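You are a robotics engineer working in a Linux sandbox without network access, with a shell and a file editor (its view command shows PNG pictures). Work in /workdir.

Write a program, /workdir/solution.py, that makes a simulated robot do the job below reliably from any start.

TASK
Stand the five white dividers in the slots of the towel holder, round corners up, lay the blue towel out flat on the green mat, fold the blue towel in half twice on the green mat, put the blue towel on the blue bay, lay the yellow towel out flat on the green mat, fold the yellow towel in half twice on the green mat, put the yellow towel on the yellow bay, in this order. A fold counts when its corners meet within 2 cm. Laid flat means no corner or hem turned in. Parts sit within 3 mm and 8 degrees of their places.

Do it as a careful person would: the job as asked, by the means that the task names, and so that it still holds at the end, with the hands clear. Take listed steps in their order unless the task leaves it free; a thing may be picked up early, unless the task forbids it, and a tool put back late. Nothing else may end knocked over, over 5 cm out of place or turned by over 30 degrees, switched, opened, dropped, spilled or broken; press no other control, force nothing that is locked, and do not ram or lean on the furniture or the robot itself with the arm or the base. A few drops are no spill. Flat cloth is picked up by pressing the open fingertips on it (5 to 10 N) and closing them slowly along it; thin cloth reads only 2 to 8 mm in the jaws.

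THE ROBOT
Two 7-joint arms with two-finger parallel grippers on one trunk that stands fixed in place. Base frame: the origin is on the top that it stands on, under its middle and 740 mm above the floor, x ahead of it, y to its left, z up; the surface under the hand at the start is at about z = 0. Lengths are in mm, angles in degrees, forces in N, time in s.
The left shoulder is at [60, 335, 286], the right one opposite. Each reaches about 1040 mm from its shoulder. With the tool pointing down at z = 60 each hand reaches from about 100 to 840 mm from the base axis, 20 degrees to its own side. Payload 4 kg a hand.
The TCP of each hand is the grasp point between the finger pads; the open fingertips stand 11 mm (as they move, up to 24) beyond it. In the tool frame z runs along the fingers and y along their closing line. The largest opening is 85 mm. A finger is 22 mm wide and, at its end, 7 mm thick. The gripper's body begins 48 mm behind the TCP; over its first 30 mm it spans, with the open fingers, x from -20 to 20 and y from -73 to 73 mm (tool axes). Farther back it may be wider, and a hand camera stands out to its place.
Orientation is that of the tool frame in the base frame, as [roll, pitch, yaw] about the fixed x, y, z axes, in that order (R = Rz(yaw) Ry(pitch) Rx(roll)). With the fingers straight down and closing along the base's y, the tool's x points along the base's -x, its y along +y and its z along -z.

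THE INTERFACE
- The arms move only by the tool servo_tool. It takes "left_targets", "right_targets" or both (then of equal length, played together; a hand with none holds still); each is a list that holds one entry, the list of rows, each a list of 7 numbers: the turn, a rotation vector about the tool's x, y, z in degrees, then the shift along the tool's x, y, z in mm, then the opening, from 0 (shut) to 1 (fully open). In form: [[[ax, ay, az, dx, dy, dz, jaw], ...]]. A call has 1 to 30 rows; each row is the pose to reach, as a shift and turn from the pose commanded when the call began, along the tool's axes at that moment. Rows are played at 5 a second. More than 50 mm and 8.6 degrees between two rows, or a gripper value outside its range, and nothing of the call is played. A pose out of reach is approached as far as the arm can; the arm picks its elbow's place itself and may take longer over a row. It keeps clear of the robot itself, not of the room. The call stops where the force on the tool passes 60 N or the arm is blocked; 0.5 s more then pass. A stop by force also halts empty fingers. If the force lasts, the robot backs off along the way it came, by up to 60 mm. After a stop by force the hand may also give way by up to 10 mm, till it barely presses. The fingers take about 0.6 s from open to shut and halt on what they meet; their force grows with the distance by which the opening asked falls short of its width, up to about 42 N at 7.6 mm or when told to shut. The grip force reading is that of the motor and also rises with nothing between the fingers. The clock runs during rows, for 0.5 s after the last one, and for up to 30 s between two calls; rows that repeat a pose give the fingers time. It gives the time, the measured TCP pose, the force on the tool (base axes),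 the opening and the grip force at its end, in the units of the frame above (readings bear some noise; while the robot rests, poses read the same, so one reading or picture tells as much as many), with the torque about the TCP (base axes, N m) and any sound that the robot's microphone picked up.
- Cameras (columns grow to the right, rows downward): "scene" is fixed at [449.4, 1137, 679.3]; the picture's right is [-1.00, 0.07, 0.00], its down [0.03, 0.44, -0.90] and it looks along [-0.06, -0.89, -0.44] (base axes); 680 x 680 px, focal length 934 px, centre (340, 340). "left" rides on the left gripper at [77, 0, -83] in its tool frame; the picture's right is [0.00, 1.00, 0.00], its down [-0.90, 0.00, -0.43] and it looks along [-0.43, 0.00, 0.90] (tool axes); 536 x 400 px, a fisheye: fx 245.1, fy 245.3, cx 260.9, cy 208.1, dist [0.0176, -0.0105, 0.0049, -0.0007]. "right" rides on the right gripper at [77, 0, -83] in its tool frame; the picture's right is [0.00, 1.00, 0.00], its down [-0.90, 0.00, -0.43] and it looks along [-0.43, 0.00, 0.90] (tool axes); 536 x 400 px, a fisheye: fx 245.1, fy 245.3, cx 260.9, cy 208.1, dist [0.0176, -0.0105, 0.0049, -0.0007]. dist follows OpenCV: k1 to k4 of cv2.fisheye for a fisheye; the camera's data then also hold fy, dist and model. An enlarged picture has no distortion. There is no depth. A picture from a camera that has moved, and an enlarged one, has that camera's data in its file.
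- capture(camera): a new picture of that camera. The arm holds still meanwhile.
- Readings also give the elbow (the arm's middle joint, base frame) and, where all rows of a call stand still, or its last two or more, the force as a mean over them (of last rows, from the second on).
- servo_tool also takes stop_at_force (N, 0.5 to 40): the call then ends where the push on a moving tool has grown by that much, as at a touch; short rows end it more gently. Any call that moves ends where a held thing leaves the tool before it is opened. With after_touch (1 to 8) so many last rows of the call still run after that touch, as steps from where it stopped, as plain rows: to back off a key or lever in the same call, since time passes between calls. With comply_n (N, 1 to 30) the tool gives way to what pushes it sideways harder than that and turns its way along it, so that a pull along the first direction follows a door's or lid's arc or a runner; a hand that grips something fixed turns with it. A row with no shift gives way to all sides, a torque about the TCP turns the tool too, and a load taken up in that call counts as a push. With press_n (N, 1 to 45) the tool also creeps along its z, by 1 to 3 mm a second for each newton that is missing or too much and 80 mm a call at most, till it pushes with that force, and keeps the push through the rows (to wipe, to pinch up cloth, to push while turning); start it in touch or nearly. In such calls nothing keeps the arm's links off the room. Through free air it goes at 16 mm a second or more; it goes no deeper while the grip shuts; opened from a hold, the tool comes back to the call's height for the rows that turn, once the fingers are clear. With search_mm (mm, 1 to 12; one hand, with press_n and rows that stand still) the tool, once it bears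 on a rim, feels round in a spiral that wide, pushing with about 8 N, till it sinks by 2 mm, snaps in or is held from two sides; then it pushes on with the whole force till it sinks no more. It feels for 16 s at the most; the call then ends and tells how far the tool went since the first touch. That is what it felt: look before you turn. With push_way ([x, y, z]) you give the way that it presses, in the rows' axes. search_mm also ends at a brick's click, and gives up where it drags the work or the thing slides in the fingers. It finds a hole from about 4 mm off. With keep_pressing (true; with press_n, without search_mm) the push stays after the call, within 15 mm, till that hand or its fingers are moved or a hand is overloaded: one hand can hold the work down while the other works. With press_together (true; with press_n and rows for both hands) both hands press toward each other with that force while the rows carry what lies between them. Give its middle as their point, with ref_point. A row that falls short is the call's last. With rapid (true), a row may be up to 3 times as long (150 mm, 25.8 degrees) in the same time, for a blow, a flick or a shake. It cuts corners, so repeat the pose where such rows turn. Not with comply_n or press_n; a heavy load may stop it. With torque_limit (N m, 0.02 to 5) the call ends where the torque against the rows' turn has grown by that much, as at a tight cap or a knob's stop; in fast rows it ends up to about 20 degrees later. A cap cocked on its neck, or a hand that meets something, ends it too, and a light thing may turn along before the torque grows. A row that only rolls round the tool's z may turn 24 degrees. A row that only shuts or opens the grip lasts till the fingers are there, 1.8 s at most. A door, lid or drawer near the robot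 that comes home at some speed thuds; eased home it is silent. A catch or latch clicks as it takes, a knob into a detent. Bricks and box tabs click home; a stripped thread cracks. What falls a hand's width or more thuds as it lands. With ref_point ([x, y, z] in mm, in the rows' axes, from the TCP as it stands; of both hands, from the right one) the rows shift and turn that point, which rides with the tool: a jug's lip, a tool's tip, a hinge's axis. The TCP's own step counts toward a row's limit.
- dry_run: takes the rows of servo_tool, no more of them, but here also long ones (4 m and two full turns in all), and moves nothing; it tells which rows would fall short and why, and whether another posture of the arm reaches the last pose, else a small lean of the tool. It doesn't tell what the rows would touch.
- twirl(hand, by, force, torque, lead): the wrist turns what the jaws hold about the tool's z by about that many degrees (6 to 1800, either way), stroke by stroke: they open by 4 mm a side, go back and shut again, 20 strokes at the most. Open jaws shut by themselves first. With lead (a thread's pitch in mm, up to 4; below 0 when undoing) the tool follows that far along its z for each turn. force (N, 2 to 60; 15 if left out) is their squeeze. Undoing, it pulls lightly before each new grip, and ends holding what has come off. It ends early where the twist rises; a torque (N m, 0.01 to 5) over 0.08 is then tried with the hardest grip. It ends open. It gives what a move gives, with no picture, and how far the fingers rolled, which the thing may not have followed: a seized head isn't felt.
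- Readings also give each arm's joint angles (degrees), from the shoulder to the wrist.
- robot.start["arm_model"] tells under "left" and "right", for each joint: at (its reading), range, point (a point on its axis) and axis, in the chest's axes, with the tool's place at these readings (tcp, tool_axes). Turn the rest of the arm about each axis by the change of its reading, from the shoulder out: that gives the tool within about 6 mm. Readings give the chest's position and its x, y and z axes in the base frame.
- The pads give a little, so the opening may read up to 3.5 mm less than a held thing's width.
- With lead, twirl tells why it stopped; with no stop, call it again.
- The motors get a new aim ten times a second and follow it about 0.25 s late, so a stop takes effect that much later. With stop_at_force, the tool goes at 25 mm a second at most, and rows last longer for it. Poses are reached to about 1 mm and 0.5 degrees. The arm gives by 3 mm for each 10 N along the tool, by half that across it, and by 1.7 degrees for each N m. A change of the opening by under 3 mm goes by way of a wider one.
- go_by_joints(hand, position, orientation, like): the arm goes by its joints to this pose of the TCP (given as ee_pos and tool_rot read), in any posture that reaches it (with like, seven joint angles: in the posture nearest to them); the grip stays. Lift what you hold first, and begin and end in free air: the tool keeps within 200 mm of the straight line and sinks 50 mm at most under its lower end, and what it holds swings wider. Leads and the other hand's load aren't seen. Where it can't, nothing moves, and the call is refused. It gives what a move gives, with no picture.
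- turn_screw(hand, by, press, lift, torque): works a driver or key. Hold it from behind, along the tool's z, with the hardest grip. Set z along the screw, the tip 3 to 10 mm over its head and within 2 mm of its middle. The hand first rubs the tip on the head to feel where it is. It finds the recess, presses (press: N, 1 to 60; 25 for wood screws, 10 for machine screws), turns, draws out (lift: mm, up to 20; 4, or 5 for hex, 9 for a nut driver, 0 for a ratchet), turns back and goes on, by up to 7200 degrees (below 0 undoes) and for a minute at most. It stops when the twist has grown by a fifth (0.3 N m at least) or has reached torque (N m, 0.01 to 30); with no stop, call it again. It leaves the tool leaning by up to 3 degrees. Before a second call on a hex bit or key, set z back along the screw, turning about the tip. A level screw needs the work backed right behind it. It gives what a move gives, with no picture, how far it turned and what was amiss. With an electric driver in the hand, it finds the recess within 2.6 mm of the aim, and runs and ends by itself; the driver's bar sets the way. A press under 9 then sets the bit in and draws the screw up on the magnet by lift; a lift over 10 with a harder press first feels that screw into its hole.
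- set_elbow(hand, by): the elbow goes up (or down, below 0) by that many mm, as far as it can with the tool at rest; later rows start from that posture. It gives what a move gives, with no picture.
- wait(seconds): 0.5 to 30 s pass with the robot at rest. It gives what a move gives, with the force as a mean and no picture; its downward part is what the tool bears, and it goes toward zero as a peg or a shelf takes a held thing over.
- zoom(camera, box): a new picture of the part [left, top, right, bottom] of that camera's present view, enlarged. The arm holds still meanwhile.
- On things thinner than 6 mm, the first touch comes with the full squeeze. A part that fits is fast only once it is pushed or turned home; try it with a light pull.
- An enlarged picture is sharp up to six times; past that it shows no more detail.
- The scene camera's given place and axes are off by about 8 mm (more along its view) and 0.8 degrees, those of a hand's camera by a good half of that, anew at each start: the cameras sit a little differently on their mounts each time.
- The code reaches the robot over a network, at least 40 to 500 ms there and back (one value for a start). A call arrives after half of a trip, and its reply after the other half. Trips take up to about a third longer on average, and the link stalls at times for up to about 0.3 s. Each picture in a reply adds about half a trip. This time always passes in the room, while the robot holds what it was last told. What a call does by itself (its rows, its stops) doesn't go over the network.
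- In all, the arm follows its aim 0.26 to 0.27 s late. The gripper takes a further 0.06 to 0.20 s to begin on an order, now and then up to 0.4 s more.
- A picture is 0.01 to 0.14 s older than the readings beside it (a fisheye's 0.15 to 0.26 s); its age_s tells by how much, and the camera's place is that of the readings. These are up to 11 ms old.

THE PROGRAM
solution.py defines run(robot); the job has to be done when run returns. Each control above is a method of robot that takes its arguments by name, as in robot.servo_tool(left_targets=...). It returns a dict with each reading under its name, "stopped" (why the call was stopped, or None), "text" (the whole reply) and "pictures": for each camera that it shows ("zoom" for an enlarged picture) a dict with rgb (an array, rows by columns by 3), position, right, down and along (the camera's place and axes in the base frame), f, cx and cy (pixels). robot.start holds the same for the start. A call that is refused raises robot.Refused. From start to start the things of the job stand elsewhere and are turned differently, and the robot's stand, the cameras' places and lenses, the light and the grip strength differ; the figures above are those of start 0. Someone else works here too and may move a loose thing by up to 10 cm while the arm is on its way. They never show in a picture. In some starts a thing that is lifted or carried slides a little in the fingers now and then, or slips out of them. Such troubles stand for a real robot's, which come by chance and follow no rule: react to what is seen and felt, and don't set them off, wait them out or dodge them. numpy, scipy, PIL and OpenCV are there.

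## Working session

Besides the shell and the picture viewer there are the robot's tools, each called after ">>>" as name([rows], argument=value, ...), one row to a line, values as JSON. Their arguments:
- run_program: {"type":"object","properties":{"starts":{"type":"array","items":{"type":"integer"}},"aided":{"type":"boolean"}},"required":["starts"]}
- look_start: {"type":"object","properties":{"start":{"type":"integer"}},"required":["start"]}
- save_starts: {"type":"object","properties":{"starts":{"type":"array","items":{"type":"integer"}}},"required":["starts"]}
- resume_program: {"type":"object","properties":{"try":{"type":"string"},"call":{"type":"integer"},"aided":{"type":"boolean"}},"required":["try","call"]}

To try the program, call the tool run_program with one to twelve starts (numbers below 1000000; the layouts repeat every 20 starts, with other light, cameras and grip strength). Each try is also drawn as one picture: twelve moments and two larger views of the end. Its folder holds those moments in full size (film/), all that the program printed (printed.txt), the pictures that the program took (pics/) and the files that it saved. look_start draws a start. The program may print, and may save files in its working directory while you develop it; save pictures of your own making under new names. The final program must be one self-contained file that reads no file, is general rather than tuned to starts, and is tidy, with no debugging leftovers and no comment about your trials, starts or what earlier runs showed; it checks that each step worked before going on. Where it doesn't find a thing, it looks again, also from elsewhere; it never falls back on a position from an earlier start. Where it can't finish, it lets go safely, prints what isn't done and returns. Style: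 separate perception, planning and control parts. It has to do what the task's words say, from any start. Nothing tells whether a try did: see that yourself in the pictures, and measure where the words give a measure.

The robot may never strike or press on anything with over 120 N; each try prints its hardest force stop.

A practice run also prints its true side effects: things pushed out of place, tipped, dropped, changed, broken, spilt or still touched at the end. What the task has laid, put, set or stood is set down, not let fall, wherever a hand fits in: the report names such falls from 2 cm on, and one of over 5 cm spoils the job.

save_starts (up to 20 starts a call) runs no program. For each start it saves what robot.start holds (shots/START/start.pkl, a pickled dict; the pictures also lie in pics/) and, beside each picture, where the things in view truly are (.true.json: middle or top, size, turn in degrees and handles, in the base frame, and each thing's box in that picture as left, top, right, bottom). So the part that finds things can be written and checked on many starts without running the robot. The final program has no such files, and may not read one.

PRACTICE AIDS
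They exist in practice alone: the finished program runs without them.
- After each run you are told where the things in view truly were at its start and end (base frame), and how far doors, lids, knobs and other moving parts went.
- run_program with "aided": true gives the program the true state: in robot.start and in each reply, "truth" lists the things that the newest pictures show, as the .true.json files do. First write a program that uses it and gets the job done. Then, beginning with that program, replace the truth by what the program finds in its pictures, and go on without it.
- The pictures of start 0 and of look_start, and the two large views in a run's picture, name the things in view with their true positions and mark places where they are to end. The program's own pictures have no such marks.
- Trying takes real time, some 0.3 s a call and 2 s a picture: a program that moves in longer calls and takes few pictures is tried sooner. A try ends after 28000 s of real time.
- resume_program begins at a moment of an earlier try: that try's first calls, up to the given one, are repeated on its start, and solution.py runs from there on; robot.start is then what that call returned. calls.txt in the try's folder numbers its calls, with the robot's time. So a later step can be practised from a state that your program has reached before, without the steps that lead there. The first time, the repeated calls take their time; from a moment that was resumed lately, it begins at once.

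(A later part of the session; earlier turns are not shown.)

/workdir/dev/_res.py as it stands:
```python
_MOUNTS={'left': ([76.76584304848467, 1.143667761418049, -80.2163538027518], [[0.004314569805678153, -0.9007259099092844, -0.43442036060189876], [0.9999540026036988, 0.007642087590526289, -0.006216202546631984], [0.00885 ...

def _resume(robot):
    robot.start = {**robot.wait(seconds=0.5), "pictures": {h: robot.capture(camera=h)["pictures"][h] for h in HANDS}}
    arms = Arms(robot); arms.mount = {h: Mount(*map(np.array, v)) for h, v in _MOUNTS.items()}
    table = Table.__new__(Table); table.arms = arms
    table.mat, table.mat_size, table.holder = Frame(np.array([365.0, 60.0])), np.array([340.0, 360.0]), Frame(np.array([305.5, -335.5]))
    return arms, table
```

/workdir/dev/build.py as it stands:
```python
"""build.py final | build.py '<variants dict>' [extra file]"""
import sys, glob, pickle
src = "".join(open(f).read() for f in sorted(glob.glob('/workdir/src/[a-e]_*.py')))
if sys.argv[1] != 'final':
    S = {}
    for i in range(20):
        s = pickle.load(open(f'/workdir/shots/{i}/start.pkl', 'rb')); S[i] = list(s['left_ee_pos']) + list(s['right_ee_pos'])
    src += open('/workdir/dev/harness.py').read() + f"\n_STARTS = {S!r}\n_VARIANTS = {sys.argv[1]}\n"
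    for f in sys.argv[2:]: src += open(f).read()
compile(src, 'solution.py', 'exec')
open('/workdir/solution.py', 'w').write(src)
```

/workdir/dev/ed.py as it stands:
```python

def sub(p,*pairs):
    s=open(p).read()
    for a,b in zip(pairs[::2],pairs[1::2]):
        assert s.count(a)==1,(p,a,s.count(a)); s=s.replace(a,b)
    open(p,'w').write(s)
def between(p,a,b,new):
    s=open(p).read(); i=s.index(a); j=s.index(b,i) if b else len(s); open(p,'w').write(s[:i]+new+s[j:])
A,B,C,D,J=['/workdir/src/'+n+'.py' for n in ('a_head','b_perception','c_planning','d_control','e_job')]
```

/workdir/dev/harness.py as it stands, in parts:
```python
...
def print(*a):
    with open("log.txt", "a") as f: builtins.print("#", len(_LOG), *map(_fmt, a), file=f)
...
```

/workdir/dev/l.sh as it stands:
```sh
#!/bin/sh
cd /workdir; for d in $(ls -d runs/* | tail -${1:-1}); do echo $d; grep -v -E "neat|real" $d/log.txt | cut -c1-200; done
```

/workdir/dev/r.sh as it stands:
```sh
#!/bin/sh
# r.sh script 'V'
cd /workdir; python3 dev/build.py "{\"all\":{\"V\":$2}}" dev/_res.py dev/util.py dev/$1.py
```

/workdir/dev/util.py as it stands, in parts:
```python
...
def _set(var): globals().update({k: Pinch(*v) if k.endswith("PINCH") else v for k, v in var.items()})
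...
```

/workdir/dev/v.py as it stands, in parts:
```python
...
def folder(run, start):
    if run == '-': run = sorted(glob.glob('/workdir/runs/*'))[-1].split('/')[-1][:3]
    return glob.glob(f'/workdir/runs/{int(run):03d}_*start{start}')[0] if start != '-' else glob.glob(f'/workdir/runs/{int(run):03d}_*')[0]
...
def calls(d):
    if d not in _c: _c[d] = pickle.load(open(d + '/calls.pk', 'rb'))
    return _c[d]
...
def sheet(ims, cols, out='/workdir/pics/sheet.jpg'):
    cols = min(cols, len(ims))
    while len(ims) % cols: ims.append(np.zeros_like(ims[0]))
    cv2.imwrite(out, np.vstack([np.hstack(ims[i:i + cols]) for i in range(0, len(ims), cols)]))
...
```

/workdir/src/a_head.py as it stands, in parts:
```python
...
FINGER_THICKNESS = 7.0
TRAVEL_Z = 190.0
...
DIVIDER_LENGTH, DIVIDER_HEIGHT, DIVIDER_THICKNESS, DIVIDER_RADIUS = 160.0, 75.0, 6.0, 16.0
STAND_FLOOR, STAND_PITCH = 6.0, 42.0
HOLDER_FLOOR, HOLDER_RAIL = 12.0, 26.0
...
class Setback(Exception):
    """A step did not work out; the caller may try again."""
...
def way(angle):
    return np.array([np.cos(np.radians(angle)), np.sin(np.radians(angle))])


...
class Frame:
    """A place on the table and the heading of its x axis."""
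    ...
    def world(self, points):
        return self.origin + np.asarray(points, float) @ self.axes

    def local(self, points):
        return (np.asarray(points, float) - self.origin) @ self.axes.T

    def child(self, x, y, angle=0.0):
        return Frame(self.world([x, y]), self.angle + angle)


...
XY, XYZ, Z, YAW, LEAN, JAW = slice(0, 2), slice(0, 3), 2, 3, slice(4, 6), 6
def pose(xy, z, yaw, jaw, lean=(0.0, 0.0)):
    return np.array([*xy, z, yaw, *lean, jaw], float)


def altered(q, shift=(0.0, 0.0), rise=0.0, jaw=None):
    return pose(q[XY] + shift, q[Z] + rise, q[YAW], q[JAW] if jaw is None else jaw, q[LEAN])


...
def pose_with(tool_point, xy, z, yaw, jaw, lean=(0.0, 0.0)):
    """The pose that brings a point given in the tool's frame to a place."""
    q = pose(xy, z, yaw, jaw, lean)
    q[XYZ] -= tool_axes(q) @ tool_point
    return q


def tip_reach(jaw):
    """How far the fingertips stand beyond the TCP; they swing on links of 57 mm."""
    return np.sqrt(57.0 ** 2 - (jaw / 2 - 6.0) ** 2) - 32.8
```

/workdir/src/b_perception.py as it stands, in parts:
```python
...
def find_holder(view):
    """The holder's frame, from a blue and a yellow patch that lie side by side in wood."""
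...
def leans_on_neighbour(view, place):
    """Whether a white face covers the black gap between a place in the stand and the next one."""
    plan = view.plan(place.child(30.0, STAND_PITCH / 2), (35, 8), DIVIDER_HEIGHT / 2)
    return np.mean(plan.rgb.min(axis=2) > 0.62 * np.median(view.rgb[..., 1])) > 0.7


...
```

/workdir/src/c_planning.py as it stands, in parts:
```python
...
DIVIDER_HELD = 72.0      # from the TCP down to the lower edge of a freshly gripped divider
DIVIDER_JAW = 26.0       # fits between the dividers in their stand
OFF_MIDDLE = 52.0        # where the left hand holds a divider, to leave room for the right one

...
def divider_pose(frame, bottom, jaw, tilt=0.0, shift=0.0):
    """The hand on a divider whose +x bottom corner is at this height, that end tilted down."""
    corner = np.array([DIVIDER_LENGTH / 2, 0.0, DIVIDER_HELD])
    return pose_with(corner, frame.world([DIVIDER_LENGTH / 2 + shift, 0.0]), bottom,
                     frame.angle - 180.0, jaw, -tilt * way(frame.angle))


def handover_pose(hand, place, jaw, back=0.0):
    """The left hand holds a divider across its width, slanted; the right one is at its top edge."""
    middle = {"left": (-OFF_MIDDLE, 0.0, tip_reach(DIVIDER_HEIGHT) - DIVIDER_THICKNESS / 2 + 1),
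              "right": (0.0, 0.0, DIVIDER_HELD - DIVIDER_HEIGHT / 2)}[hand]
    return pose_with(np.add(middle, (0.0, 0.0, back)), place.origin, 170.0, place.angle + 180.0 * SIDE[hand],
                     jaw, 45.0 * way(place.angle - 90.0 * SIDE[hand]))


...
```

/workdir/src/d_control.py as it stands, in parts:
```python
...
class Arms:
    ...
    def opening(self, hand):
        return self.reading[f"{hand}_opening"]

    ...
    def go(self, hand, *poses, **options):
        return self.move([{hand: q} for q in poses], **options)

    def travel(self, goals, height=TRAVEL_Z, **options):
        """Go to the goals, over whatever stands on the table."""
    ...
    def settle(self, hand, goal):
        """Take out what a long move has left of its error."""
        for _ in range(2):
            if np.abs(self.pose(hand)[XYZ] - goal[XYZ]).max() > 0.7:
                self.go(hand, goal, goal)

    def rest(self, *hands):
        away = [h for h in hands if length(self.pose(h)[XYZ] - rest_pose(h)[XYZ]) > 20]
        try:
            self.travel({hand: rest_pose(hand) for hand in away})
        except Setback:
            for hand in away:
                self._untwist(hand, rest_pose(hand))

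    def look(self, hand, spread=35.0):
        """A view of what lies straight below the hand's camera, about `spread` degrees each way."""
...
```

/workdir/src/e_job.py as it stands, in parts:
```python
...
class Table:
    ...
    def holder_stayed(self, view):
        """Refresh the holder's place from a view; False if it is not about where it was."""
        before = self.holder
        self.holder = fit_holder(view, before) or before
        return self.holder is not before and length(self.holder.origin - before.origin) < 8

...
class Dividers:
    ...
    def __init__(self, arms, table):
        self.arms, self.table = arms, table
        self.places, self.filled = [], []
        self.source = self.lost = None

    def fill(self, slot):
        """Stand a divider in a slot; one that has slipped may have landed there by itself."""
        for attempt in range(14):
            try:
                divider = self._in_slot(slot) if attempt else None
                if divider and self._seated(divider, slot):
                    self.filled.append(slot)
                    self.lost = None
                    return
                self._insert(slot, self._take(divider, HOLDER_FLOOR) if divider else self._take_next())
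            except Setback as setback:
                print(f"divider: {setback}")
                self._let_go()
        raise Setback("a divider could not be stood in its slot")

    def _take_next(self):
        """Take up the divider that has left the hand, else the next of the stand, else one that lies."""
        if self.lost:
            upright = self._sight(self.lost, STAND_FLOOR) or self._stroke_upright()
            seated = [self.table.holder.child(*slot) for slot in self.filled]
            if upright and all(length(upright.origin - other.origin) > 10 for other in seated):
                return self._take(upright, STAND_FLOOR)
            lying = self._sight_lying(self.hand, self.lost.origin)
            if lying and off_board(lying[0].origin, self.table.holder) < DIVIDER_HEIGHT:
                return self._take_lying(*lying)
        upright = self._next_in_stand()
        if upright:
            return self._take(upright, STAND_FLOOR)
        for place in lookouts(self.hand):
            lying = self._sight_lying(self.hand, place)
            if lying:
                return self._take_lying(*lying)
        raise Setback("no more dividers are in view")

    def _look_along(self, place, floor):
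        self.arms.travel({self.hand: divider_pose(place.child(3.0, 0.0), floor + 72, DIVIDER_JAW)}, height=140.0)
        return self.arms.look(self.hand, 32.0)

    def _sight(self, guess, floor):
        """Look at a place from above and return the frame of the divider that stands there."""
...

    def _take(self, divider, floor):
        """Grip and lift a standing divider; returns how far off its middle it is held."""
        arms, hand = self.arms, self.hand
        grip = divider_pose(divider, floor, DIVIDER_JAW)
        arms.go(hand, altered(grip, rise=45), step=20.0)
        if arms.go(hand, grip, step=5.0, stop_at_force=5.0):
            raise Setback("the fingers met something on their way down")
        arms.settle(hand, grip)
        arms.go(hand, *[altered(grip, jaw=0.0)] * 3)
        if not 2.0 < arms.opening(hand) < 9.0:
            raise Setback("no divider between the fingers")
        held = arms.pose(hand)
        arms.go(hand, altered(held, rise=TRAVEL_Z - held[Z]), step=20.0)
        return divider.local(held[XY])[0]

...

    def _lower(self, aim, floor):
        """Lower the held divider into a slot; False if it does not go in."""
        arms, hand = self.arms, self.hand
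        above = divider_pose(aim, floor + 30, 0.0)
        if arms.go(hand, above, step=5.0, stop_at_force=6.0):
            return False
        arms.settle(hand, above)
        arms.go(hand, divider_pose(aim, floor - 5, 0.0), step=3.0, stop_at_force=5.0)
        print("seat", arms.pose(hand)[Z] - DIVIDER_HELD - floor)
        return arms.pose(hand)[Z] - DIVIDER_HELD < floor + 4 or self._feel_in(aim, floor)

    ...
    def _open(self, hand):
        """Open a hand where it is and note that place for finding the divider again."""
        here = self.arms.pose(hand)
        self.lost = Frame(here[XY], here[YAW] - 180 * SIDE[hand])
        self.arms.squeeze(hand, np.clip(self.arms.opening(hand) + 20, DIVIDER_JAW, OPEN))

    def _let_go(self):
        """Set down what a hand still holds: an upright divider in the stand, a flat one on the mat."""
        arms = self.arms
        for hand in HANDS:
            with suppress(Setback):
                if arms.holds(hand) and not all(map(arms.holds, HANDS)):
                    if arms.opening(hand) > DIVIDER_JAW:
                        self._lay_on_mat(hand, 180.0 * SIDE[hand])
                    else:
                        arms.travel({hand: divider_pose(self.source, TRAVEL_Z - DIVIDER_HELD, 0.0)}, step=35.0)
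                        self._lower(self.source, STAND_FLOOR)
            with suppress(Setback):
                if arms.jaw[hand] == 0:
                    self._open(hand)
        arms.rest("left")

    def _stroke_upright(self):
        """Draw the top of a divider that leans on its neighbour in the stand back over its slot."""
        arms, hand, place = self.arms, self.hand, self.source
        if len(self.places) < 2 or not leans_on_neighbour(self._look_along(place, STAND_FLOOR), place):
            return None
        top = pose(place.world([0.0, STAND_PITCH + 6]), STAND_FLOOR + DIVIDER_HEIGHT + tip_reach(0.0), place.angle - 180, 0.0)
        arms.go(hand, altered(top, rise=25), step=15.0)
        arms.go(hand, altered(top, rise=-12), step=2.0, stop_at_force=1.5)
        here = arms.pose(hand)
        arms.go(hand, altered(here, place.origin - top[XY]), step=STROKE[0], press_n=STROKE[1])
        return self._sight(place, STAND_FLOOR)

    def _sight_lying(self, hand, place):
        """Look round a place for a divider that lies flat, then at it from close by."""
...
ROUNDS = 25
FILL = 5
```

View /workdir/pics/sheet.jpg

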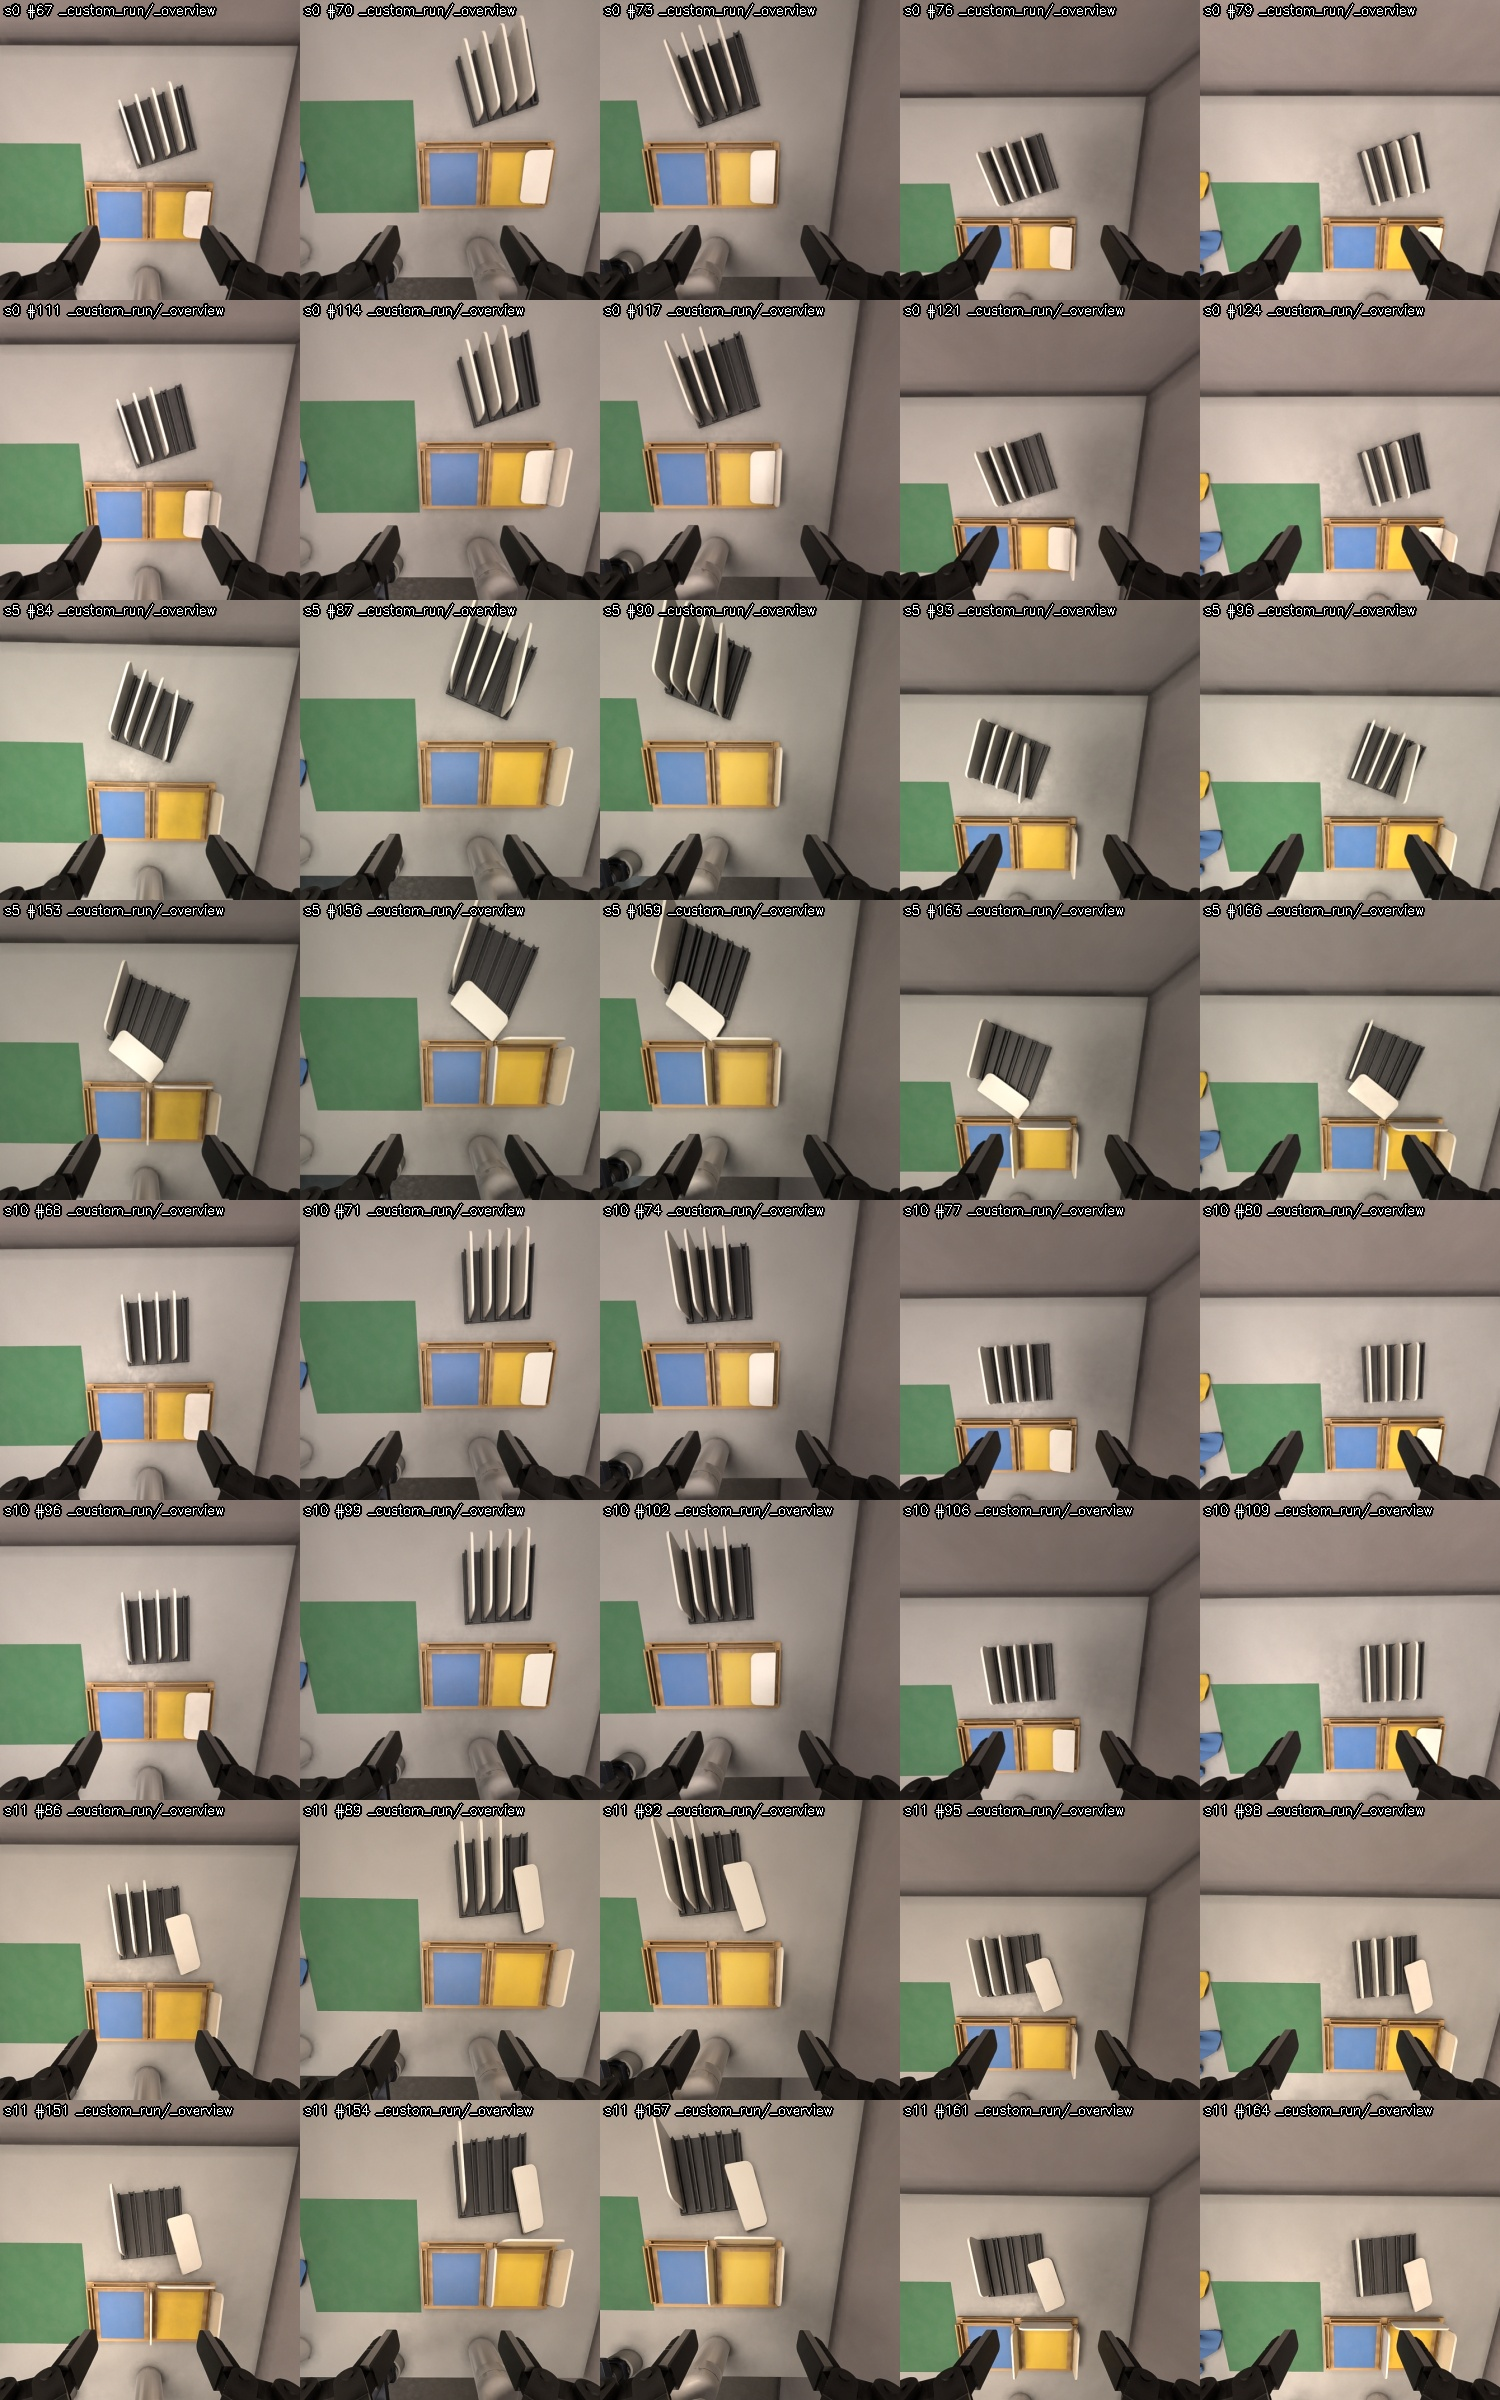

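```bash
cd /workdir && python3 - <<'E'
import sys; sys.path.insert(0,'dev')
from ed import *
between(J,'        top = pose(place.world([0.0, STAND_PITCH + 6])','        return self._sight(place, STAND_FLOOR)','''        path = righting_path(place)
        arms.go(hand, altered(path[0], rise=25), altered(path[0], rise=12), step=15.0)
        arms.settle(hand, altered(path[0], rise=12))
        arms.go(hand, altered(path[0], rise=-5), step=1.5, stop_at_force=1.5)
        arms.go(hand, *path, press_n=STROKE[1])
''')
sub(C,'def handover_pose(','''def righting_path(slot):
    """A fingertip's edge swings the top of a divider that leans on its neighbour back over its slot."""
    edge = np.array([0.0, -FINGER_THICKNESS, tip_reach(0.0)])
    tops = [(DIVIDER_HEIGHT - 2) * way(angle) + (2.5, 14.0) for angle in np.linspace(53.0, 88.0, 24)]
    return [pose_with(edge, slot.world([0.0, y]), min(z, STAND_FLOOR + DIVIDER_HEIGHT), slot.angle - 180.0, 0.0,
                      STROKE[0] * way(slot.angle - 90.0)) for y, z in tops]


def handover_pose(''')
E
grep -n "def _stroke_upright" -A16 src/e_job.py; python3 dev/mk_res.py 56 3; sh dev/r.sh x_rec '{"STROKE":(15.0,2.0),"n":3,"slots":[2],"src":(600,-316,-1)}'
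```

```text
216:    def _stroke_upright(self):
217-        """Draw the top of a divider that leans on its neighbour in the stand back over its slot."""
218-        arms, hand, place = self.arms, self.hand, self.source
219-        if len(self.places) < 2 or not leans_on_neighbour(self._look_along(place, STAND_FLOOR), place):
220-            return None
221-        path = righting_path(place)
222-        arms.go(hand, altered(path[0], rise=25), altered(path[0], rise=12), step=15.0)
223-        arms.settle(hand, altered(path[0], rise=12))
224-        arms.go(hand, altered(path[0], rise=-5), step=1.5, stop_at_force=1.5)
225-        arms.go(hand, *path, press_n=STROKE[1])
226-        return self._sight(place, STAND_FLOOR)
227-
228-    def _sight_lying(self, hand, place):
229-        """Look round a place for a divider that lies flat, then at it from close by."""
230-        for height in (430.0, 270.0):
231-            found = find_lying(self.arms.look_from(hand, place, height, 180.0 * SIDE[hand]))
232-            if not found:
```

>>> resume_program(try="056_start3", call=111, aided=true)

```text
start 3: the program ran to its end; ended at 506 s after 251 calls; force stops 0; side effects: th panel4 is still touched; picture: runs/058_start3/film.png
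truly, at the start (base frame, mm): white divider middle [599.0, -400.0, 44.0], turned -1.0 degrees; white divider middle [600.0, -358.0, 44.0], turned -1.0 degrees; white divider middle [600.0, -316.0, 44.0], turned -1.0 degrees; white divider middle [601.0, -274.0, 44.0], turned -1.0 degrees; white divider middle [602.0, -232.0, 44.0], turned -1.0 degrees; blue towel middle [281.0, 348.0, 23.0], its own corners [[221.0, 386.0, 3.0], [297.0, 330.0, 4.0], [364.0, 234.0, 12.0], [226.0, 411.0, 38.0]], 27% lying open; green mat top [365.0, 60.0, 0.0], turned -90.0 degrees; blue bay top [305.0, -237.0, 12.0], turned -90.0 degrees; yellow towel middle [481.0, 348.0, 23.0], its own corners [[421.0, 386.0, 3.0], [497.0, 330.0, 4.0], [566.0, 236.0, 12.0], [426.0, 409.0, 37.0]], 27% lying open; yellow bay top [305.0, -433.0, 12.0], turned -90.0 degrees; divider stand middle [600.0, -316.0, 9.0], turned -1.0 degrees; wooden towel holder middle [315.0, -335.0, 13.0], turned -90.0 degrees
truly, at the end (base frame, mm): white divider middle [488.0, -446.0, 17.0], turned -16.0 degrees; white divider middle [310.0, -531.0, 50.0], turned 0.0 degrees; white divider middle [600.0, -291.0, 40.0], turned -1.0 degrees; white divider middle [602.0, -264.0, 46.0], turned -1.0 degrees; white divider middle [603.0, -232.0, 44.0], turned -1.0 degrees; blue towel middle [281.0, 348.0, 23.0], its own corners [[221.0, 386.0, 3.0], [297.0, 330.0, 4.0], [364.0, 234.0, 12.0], [226.0, 411.0, 38.0]], 27% lying open; green mat top [365.0, 60.0, 0.0], turned -90.0 degrees; blue bay top [305.0, -238.0, 12.0], turned -90.0 degrees; yellow towel middle [481.0, 348.0, 23.0], its own corners [[421.0, 386.0, 3.0], [497.0, 330.0, 4.0], [566.0, 236.0, 12.0], [426.0, 409.0, 37.0]], 27% lying open; yellow bay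 top [305.0, -433.0, 12.0], turned -90.0 degrees; divider stand middle [600.0, -316.0, 9.0], turned -1.0 degrees; wooden towel holder middle [315.0, -336.0, 13.0], turned -90.0 degrees
```

```bash
cd /workdir && cat > dev/tr.py <<'E'
"""tr.py RUN START a b : calls with the tilted/moving dividers' truth"""
import sys; sys.path.insert(0,'/workdir/dev')
from v import folder, calls
import numpy as np, glob
run=sys.argv[1]
d = sorted(glob.glob('/workdir/runs/*'))[-1] if run=='-' else folder(run, sys.argv[2])
log,_=calls(d); a,b=map(int,sys.argv[-2:]); last=set()
for n in range(1,min(b,len(log))+1):
    name,where,kw,r=log[n-1]
    tr={(tuple(int(v) for v in t['centre']),int(t['yaw']),t['tilt'],t['name'][:1]) for t in r.get('truth') or [] if 'divider' in t['name'] or 'holder' in t['name']}
    new=tr-last; last|=tr
    if n<a or name=='wait' or (name=='zoom' and not new): continue
    h='left' if 'left_targets' in kw and 'right_targets' not in kw else 'right'
    print(n,where[-34:],np.round(r.get(h+'_ee_pos',[])).astype(int),'F',np.round(r.get(h+'_ft_force',[])).astype(int),r.get(h+'_opening'),(r.get('stopped') or '')[:60],*new)
E
sh dev/l.sh; python3 dev/tr.py - 10 30
```

```text
runs/058_start3
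# 0 variant 16 {'V': {'STROKE': (15.0, 2.0), 'n': 3, 'slots': [2], 'src': (600, -316, -1)}}
# 30 divider: the fingers met something on their way down
# 47 divider: the fingers met something on their way down
# 64 divider: the fingers met something on their way down
# 81 divider: the fingers met something on their way down
# 98 divider: the fingers met something on their way down
# 115 divider: the fingers met something on their way down
# 132 divider: the fingers met something on their way down
# 149 divider: the fingers met something on their way down
# 166 divider: the fingers met something on their way down
# 183 divider: the fingers met something on their way down
# 200 divider: the fingers met something on their way down
# 217 divider: the fingers met something on their way down
# 234 divider: the fingers met something on their way down
# 251 divider: the fingers met something on their way down
# 251 CRASH Traceback (most recent call last):
  File "solution.py", line 1540, in run
    ~~~~~~~~~~~~~~~~~~~~~~~~~~~~~~~~~~~~~~~^^^^^^^^^
  File "solution.py", line 1590, in _custom_run
    for k in V["slots"]: d.fill(SLOTS[k])
                         ~~~~~~^^^^^^^^^^
  File "solution.py", line 988, in fill
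    raise Setback("a divider could not be stood in its slot")
<run_path>.Setback: a divider could not be stood in its slot

11 un/fill/_take_next/_stroke_upright [ 601 -270  109] F [1 1 0] 0.1 
12 un/fill/_take_next/_stroke_upright [ 599 -270  101] F [0 0 1] 0.1 stopped in row 8 (right hand): the force on the tool changed ((601, -268, 43), -1, 10, 'w')
13 un/fill/_take_next/_stroke_upright [ 600 -315   91] F [-1  0  1] 0.1 
14 _upright/_sight/_look_along/travel [ 603 -315  151] F [0 0 0] 25.9 
17 next/_sight_lying/look_from/travel [ 545 -318  322] F [0 0 0] 85.2 
20 in_stand/_sight/_look_along/travel [ 602 -316  150] F [0 0 0] 26.3 
23 in_stand/_sight/_look_along/travel [ 604 -273  149] F [-1  0  0] 26.3 
26 in_stand/_sight/_look_along/travel [ 604 -264  152] F [ 0 -1  0] 26.3 
29 _custom_run/fill/_take_next/_take [ 601 -263  123] F [0 0 0] 26.3 
30 _custom_run/fill/_take_next/_take [ 602 -264   85] F [ 0 -3  0] 27.3 stopped in row 10 (right hand): the force on the tool change ((601, -267, 44), -1, 12, 'w') ((602, -293, 42), -1, 43, 'w')
```

```bash
cd /workdir && cat dev/util.py | head -40; cat > dev/x_str.py <<'E'
def _custom_run(robot):
    _set(V)
    arms, table = _resume(robot); hand = "right"
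    place = Frame(np.array(V["src"][:2], float), V["src"][2])
    def show(tag):
        r = arms.reading
        print(tag, np.round(r["right_ee_pos"], 1), r["right_ft_force"], r["right_opening"], [(t["centre"][1:], t["tilt"]) for t in r["truth"] if "divider" in t["name"] and t["centre"][0] > 550 and t["centre"][1] < -240])
    path = righting_path(place)
    arms.go(hand, altered(path[0], rise=25), altered(path[0], rise=6), step=15.0)
    arms.settle(hand, altered(path[0], rise=6)); show("above")
    for r in (4, 2, 1):
        arms.go(hand, *[altered(path[0], rise=r)] * 3); show(r)
    arms.go(hand, *[arms.pose(hand)] * 6, press_n=STROKE[1]); show("press")
    for a in (0, 4, 8, 12, 16):
        dz = arms.pose(hand)[Z] - path[a][Z]
        arms.go(hand, *[altered(q, rise=dz) for q in path[a + 1:a + 5]], press_n=STROKE[1]); show(a)
E
sh dev/r.sh x_str '{"STROKE":(15.0,2.0),"src":(600,-316,-1)}'
```

```text
def _corners(colour):
    for c in _LOG[::-1]:
        for t in c[3].get("truth") or []:
            if t["name"] == colour + " towel": return np.array(t["own_corners"]), np.array(t["centre"]), t["lies_open"]
def _i(a): return str(np.round(a).astype(int).tolist()).replace(" ", "")
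def _spread(c): return int(max(length(a - b) for a in c[:, :2] for b in c[:, :2])), int(max(length(a - b) for a in c for b in c))
def _peek(arms, hand, point, spread):
    arms.reading = arms.robot.wait(seconds=0.5)
    q, lens, mount = arms.pose(hand), arms.lens[hand], arms.mount[hand]
    d = unit(np.asarray(point) - q[XYZ] - tool_axes(q) @ mount.place) @ (tool_axes(q) @ mount.axes)
    off = np.arctan2(length(d[:2]), d[2])
    middle = [lens["cx"], lens["cy"]] + lens["f"] * off * unit(d[:2])
    size = np.array([536, 400]); half = min(lens["f"] * np.radians(spread), 200)
    middle = np.clip(middle, half, size - half)
    arms.robot.zoom(camera=hand, box=[int(round(e)) for e in (*(middle - half), *(middle + half))])
def _side(arms, hand, point, yaw, spread=22, z=75, back=70):
    arms.travel({hand: pose(np.array(point[:2]) - back * way(yaw), z, yaw, OPEN, 38 * way(yaw))}, height=130.0)
    _peek(arms, hand, point, spread)
def _rel(colour, turned=False):
    c, m, _ = _corners(colour); d = c - c[1]
    if turned: d = np.c_[-d[:, 1], d[:, 0], d[:, 2]] if STACK_WAY == 90 else d * [-1, -1, 1]
    return _i(d[[0, 3, 2]]), _spread(c), "z1", int(c[1, 2])
def _set(var): globals().update({k: Pinch(*v) if k.endswith("PINCH") else v for k, v in var.items()})
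def _far(arms, y, spread=32, x=505):
    arms.travel({"left": pose([x + 55, y], 28, 180, OPEN, 20 * way(180))}, height=100.0)
    _peek(arms, "left", [x, y, 10], spread)
```

>>> resume_program(try="056_start3", call=111, aided=true)

```text
start 3: the program ran to its end; ended at 191 s after 13 calls; force stops 0; side effects: none; picture: runs/059_start3/film.png
truly, at the start (base frame, mm): white divider middle [599.0, -400.0, 44.0], turned -1.0 degrees; white divider middle [600.0, -358.0, 44.0], turned -1.0 degrees; white divider middle [600.0, -316.0, 44.0], turned -1.0 degrees; white divider middle [601.0, -274.0, 44.0], turned -1.0 degrees; white divider middle [602.0, -232.0, 44.0], turned -1.0 degrees; blue towel middle [281.0, 348.0, 23.0], its own corners [[221.0, 386.0, 3.0], [297.0, 330.0, 4.0], [364.0, 234.0, 12.0], [226.0, 411.0, 38.0]], 27% lying open; green mat top [365.0, 60.0, 0.0], turned -90.0 degrees; blue bay top [305.0, -237.0, 12.0], turned -90.0 degrees; yellow towel middle [481.0, 348.0, 23.0], its own corners [[421.0, 386.0, 3.0], [497.0, 330.0, 4.0], [566.0, 236.0, 12.0], [426.0, 409.0, 37.0]], 27% lying open; yellow bay top [305.0, -433.0, 12.0], turned -90.0 degrees; divider stand middle [600.0, -316.0, 9.0], turned -1.0 degrees; wooden towel holder middle [315.0, -335.0, 13.0], turned -90.0 degrees
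truly, at the end (base frame, mm): white divider middle [488.0, -446.0, 17.0], turned -16.0 degrees; white divider middle [310.0, -531.0, 50.0], turned 0.0 degrees; white divider middle [602.0, -294.0, 42.0], turned -1.0 degrees; white divider middle [601.0, -268.0, 44.0], turned -1.0 degrees; white divider middle [602.0, -232.0, 44.0], turned -1.0 degrees; blue towel middle [281.0, 348.0, 23.0], its own corners [[221.0, 386.0, 3.0], [297.0, 330.0, 4.0], [364.0, 234.0, 12.0], [226.0, 411.0, 38.0]], 27% lying open; green mat top [365.0, 60.0, 0.0], turned -90.0 degrees; blue bay top [305.0, -238.0, 12.0], turned -90.0 degrees; yellow towel middle [481.0, 348.0, 23.0], its own corners [[421.0, 386.0, 3.0], [497.0, 330.0, 4.0], [566.0, 236.0, 12.0], [426.0, 409.0, 37.0]], 27% lying open; yellow bay top [305.0, -433.0, 12.0], turned -90.0 degrees; divider stand middle [600.0, -316.0, 9.0], turned -1.0 degrees; wooden towel holder middle [315.0, -336.0, 13.0], turned -90.0 degrees
```

```bash
cd /workdir && sh dev/l.sh
```

```text
runs/059_start3
# 0 variant 16 {'V': {'STROKE': (15.0, 2.0), 'src': (600, -316, -1)}}
# 4 above [600.7 -270.8 103.2] [-0.5 0.0 0.3] 0.0 [[[-294.0 42.0] 40] [[-268.0 44.0] 10] [[-316.0 9.0] 0]]
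# 5 4 [600.9 -269.5 101.5] [-1.0 -0.2 0.9] 0.0 [[[-294.0 42.0] 40] [[-268.0 44.0] 10] [[-316.0 9.0] 0]]
# 6 2 [601.0 -270.4 100.8] [1.7 0.5 2.2] 0.0 [[[-294.0 42.0] 40] [[-269.0 43.0] 10] [[-316.0 9.0] 0]]
# 7 1 [601.0 -270.2 100.7] [0.3 0.9 4.4] 0.0 [[[-294.0 42.0] 40] [[-268.0 43.0] 10] [[-316.0 9.0] 0]]
# 8 press [600.3 -270.1 100.7] [0.9 0.7 2.0] 0.0 [[[-294.0 42.0] 40] [[-268.0 43.0] 10] [[-316.0 9.0] 0]]
# 9 0 [600.5 -276.4 102.9] [0.2 -0.5 0.5] 0.0 [[[-294.0 42.0] 40] [[-268.0 44.0] 10] [[-316.0 9.0] 0]]
# 10 4 [600.9 -283.7 103.0] [0.9 -0.5 -0.3] 0.0 [[[-294.0 42.0] 40] [[-268.0 44.0] 10] [[-316.0 9.0] 0]]
# 11 8 [600.0 -292.4 100.6] [0.0 -0.2 -0.1] 0.0 [[[-294.0 42.0] 40] [[-268.0 44.0] 10] [[-316.0 9.0] 0]]
# 12 12 [600.0 -298.6 97.3] [0.1 -0.3 0.1] 0.0 [[[-294.0 42.0] 40] [[-268.0 44.0] 10] [[-316.0 9.0] 0]]
# 13 16 [600.6 -306.6 94.3] [0.0 0.0 -0.2] 0.0 [[[-294.0 42.0] 40] [[-268.0 44.0] 10] [[-316.0 9.0] 0]]
```

```bash
cd /workdir && python3 - <<'E'
import sys; sys.path.insert(0,'dev')
from ed import *
between(C,'def righting_path(','def handover_pose(','''def righting_path(top, slot):
    """Take a divider by its very edge and use it to push upright the one that leans on it from a slot."""
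    edge = np.array([0.0, 0.0, DIVIDER_HELD + SHALLOW - DIVIDER_HEIGHT])
    along, across = slot.local(top.origin)
    tilt = np.arcsin(np.clip((across - STAND_PITCH) / DIVIDER_HEIGHT, 0.0, 0.2))
    steps = ((across, 25, tilt, DIVIDER_JAW), (across, 0, tilt, DIVIDER_JAW), (across + 30 * tilt, 30, tilt, 0),
             (STAND_PITCH, 30, 0, 0), (DIVIDER_THICKNESS + 1, 30, 0, 0), (20, 30, 0, 0), (20, 95, 0, 0))
    return [pose_with(edge, slot.world([along, y]), STAND_FLOOR + DIVIDER_HEIGHT + rise, top.angle - 180.0,
                      jaw, np.degrees(lean) * way(top.angle - 90.0)) for y, rise, lean, jaw in steps]


''')
sub(C,'OFF_MIDDLE = 52.0 ','SHALLOW = 21.0           # how much higher the hand is when it holds a divider by its very edge\nOFF_MIDDLE = 52.0 ')
between(J,'    def _stroke_upright(','    def _sight_lying(','''    def _take_from_under(self):
        """Take the divider that a slipped one leans on, righting that one on the way."""
        arms, hand = self.arms, self.hand
        top = self._sight(self.source.child(0.0, STAND_PITCH + 10), STAND_FLOOR)
        if not top:
            raise Setback("the divider that it leans on is not in view")
        above, grip, *away = righting_path(top, self.source)
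        self._grip(above, grip)
        self.source, self.offset, self.rise = self.source.child(0.0, STAND_PITCH), 0.0, SHALLOW
        arms.go(hand, *away, step=5.0)

''')
between(J,'    def _take(self','    def _lower(self','''    def _grip(self, above, grip):
        arms, hand = self.arms, self.hand
        arms.go(hand, above, step=20.0)
        if arms.go(hand, grip, step=5.0, stop_at_force=4.0):
            raise Setback("the fingers met something on their way down")
        arms.settle(hand, grip)
        arms.go(hand, *[altered(grip, jaw=0.0)] * 3)
        if not 2.0 < arms.opening(hand) < 9.0:
            raise Setback("no divider between the fingers")

    def _take(self, divider, floor):
        """Grip and lift a standing divider, noting how far off its middle it is held."""
        grip = divider_pose(divider, floor, DIVIDER_JAW)
        self._grip(altered(grip, rise=45), grip)
        held = self.arms.pose(self.hand)
        self.offset, self.rise = divider.local(held[XY])[0], 0.0
        self.arms.go(self.hand, altered(held, rise=TRAVEL_Z - held[Z]), step=20.0)

    def _insert(self, slot):
        arms, hand, table = self.arms, self.hand, self.table
        for _ in range(4):
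            arms.travel({hand: divider_pose(table.holder.child(*slot), TRAVEL_Z - DIVIDER_HELD, 0.0)}, step=35.0)
            if not table.holder_stayed(arms.look(hand, 36.0)):
                table.find_holder()
            elif self._lower(table.holder.child(*slot).child(self.offset, 0.0), HOLDER_FLOOR + self.rise):
                self._open(hand)
                return
        raise Setback("it does not go into its slot")

''')
sub(J,'''                self._insert(slot, self._take(divider, HOLDER_FLOOR) if divider else self._take_next())
''','''                if divider:
                    self._take(divider, HOLDER_FLOOR)
                else:
                    self._take_next()
                self._insert(slot)
''',
'''            upright = self._sight(self.lost, STAND_FLOOR) or self._stroke_upright()
''','''            upright = self._sight(self.lost, STAND_FLOOR)
''',
'''            lying = self._sight_lying(self.hand, self.lost.origin)
''','''            if len(self.places) > 1 and leans_on_neighbour(self._look_along(self.source, STAND_FLOOR), self.source):
                return self._take_from_under()
            lying = self._sight_lying(self.hand, self.lost.origin)
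''',
'''        self.source = self.lost = None
''','''        self.source = self.lost = None
        self.offset = self.rise = 0.0
''',
'self._lower(self.source, STAND_FLOOR)','self._lower(self.source, STAND_FLOOR + self.rise)',
'''        arms.rest("left")
        return 0.0
''','''        arms.rest("left")
        self.offset = self.rise = 0.0
''')
sub(J,'for attempt in range(14):','for attempt in range(TRIES):','FILL = 5','FILL = 5\nTRIES = 14')
E
sh dev/r.sh x_rec '{"TRIES":3,"n":3,"slots":[2,3,4,1],"src":(600,-316,-1)}'
```

```text
(no output)
```

>>> resume_program(try="056_start3", call=111, aided=true)

```text
start 3: the program ran to its end; ended at 559 s after 288 calls; force stops 0; side effects: none; picture: runs/060_start3/film.png
truly, at the start (base frame, mm): white divider middle [599.0, -400.0, 44.0], turned -1.0 degrees; white divider middle [600.0, -358.0, 44.0], turned -1.0 degrees; white divider middle [600.0, -316.0, 44.0], turned -1.0 degrees; white divider middle [601.0, -274.0, 44.0], turned -1.0 degrees; white divider middle [602.0, -232.0, 44.0], turned -1.0 degrees; blue towel middle [281.0, 348.0, 23.0], its own corners [[221.0, 386.0, 3.0], [297.0, 330.0, 4.0], [364.0, 234.0, 12.0], [226.0, 411.0, 38.0]], 27% lying open; green mat top [365.0, 60.0, 0.0], turned -90.0 degrees; blue bay top [305.0, -237.0, 12.0], turned -90.0 degrees; yellow towel middle [481.0, 348.0, 23.0], its own corners [[421.0, 386.0, 3.0], [497.0, 330.0, 4.0], [566.0, 236.0, 12.0], [426.0, 409.0, 37.0]], 27% lying open; yellow bay top [305.0, -433.0, 12.0], turned -90.0 degrees; divider stand middle [600.0, -316.0, 9.0], turned -1.0 degrees; wooden towel holder middle [315.0, -335.0, 13.0], turned -90.0 degrees
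truly, at the end (base frame, mm): white divider middle [488.0, -446.0, 17.0], turned -16.0 degrees; white divider middle [310.0, -531.0, 50.0], turned 0.0 degrees; white divider middle [408.0, -238.0, 50.0], turned 90.0 degrees; white divider middle [311.0, -335.0, 50.0], turned 0.0 degrees; white divider middle [311.0, -140.0, 50.0], turned 0.0 degrees; blue towel middle [281.0, 348.0, 23.0], its own corners [[221.0, 386.0, 3.0], [297.0, 330.0, 4.0], [364.0, 234.0, 12.0], [226.0, 411.0, 38.0]], 27% lying open; green mat top [365.0, 60.0, 0.0], turned -90.0 degrees; yellow towel middle [481.0, 348.0, 23.0], its own corners [[421.0, 386.0, 3.0], [497.0, 330.0, 4.0], [566.0, 236.0, 12.0], [426.0, 409.0, 37.0]], 27% lying open; yellow bay top [305.0, -433.0, 12.0], turned -90.0 degrees; divider stand middle [600.0, -316.0, 9.0], turned -1.0 degrees
```

```bash
cd /workdir && sh dev/l.sh; python3 dev/tr.py - 14 30
```

```text
runs/060_start3
# 0 variant 16 {'V': {'TRIES': 3, 'n': 3, 'slots': [2, 3, 4, 1], 'src': (600, -316, -1)}}
# 25 seat 1.6
# 32 seated [0.0 0.3] 0.0 True -0.1
# 48 seat 0.4
# 55 seated [0.1 -0.0] 0.2 True 0.0
# 77 seat -0.1
# 84 seated [-0.2 -0.7] 0.0 True 0.0
# 132 divider: no more dividers are in view
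# 205 divider: no more dividers are in view
# 288 divider: no more dividers are in view
# 288 CRASH Traceback (most recent call last):
  File "solution.py", line 1554, in run
    ~~~~~~~~~~~~~~~~~~~~~~~~~~~~~~~~~~~~~~~^^^^^^^^^
  File "solution.py", line 1604, in _custom_run
    for k in V["slots"]: d.fill(SLOTS[k])
                         ~~~~~~^^^^^^^^^^
  File "solution.py", line 997, in fill
    raise Setback("a divider could not be stood in its slot")
<run_path>.Setback: a divider could not be stood in its slot

14 /_take_next/_take_from_under/_grip [ 602 -260  124] F [ 0 -1  0] 26.5 
15 /_take_next/_take_from_under/_grip [ 600 -258   98] F [ 0 -1  0] 26.5  ((602, -232, 44), -1, 1, 'w')
16 next/_take_from_under/_grip/settle [ 600 -260   99] F [0 0 1] 26.5 
17 next/_take_from_under/_grip/settle [ 601 -260   99] F [-1  0 -1] 26.5 
18 /_take_next/_take_from_under/_grip [ 601 -260  100] F [-1  0  0] 6.1  ((601, -269, 44), -1, 9, 'w') ((602, -294, 43), -1, 39, 'w')
19 n/fill/_take_next/_take_from_under [ 599 -296  174] F [ 0 -1 -1] 6.1  ((600, -295, 116), -1, 0, 'w') ((602, -316, 44), -1, 0, 'w')
20 n/fill/_take_next/_take_from_under [ 600 -295  194] F [ 0  0 -1] 6.1  ((601, -295, 137), -1, 0, 'w')
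21 _custom_run/fill/_insert/travel [ 312 -335  190] F [ 0 -1 -1] 6.1  ((312, -335, 133), 0, 0, 'w')
24 _custom_run/fill/_insert/_lower [ 312 -336  135] F [-1  0 -1] 6.1  ((312, -336, 78), 0, 0, 'w')
25 _custom_run/fill/_insert/_lower [ 311 -335  107] F [-1  0  1] 6.1 stopped in row 11 (right hand): the force on the tool change ((312, -335, 50), 0, 0, 'w')
26 tom_run/fill/_insert/_open/squeeze [ 311 -335  107] F [ 0  0 -1] 25.8 
27 n/fill/_in_slot/_look_along/travel [ 315 -337  156] F [-1  1  0] 25.8 
30 _custom_run/fill/_seated [ 311 -336  129] F [0 0 0] 0.0 
```

```bash
cd /workdir && python3 dev/v.py pics 60:3:_sight_lying 260 6 nomark; python3 - <<'E'
import cv2
im=cv2.imread('/workdir/pics/sheet.jpg'); cv2.imwrite('/workdir/pics/sheet.jpg', im[:520])
E
```

```text
24 tiles
```

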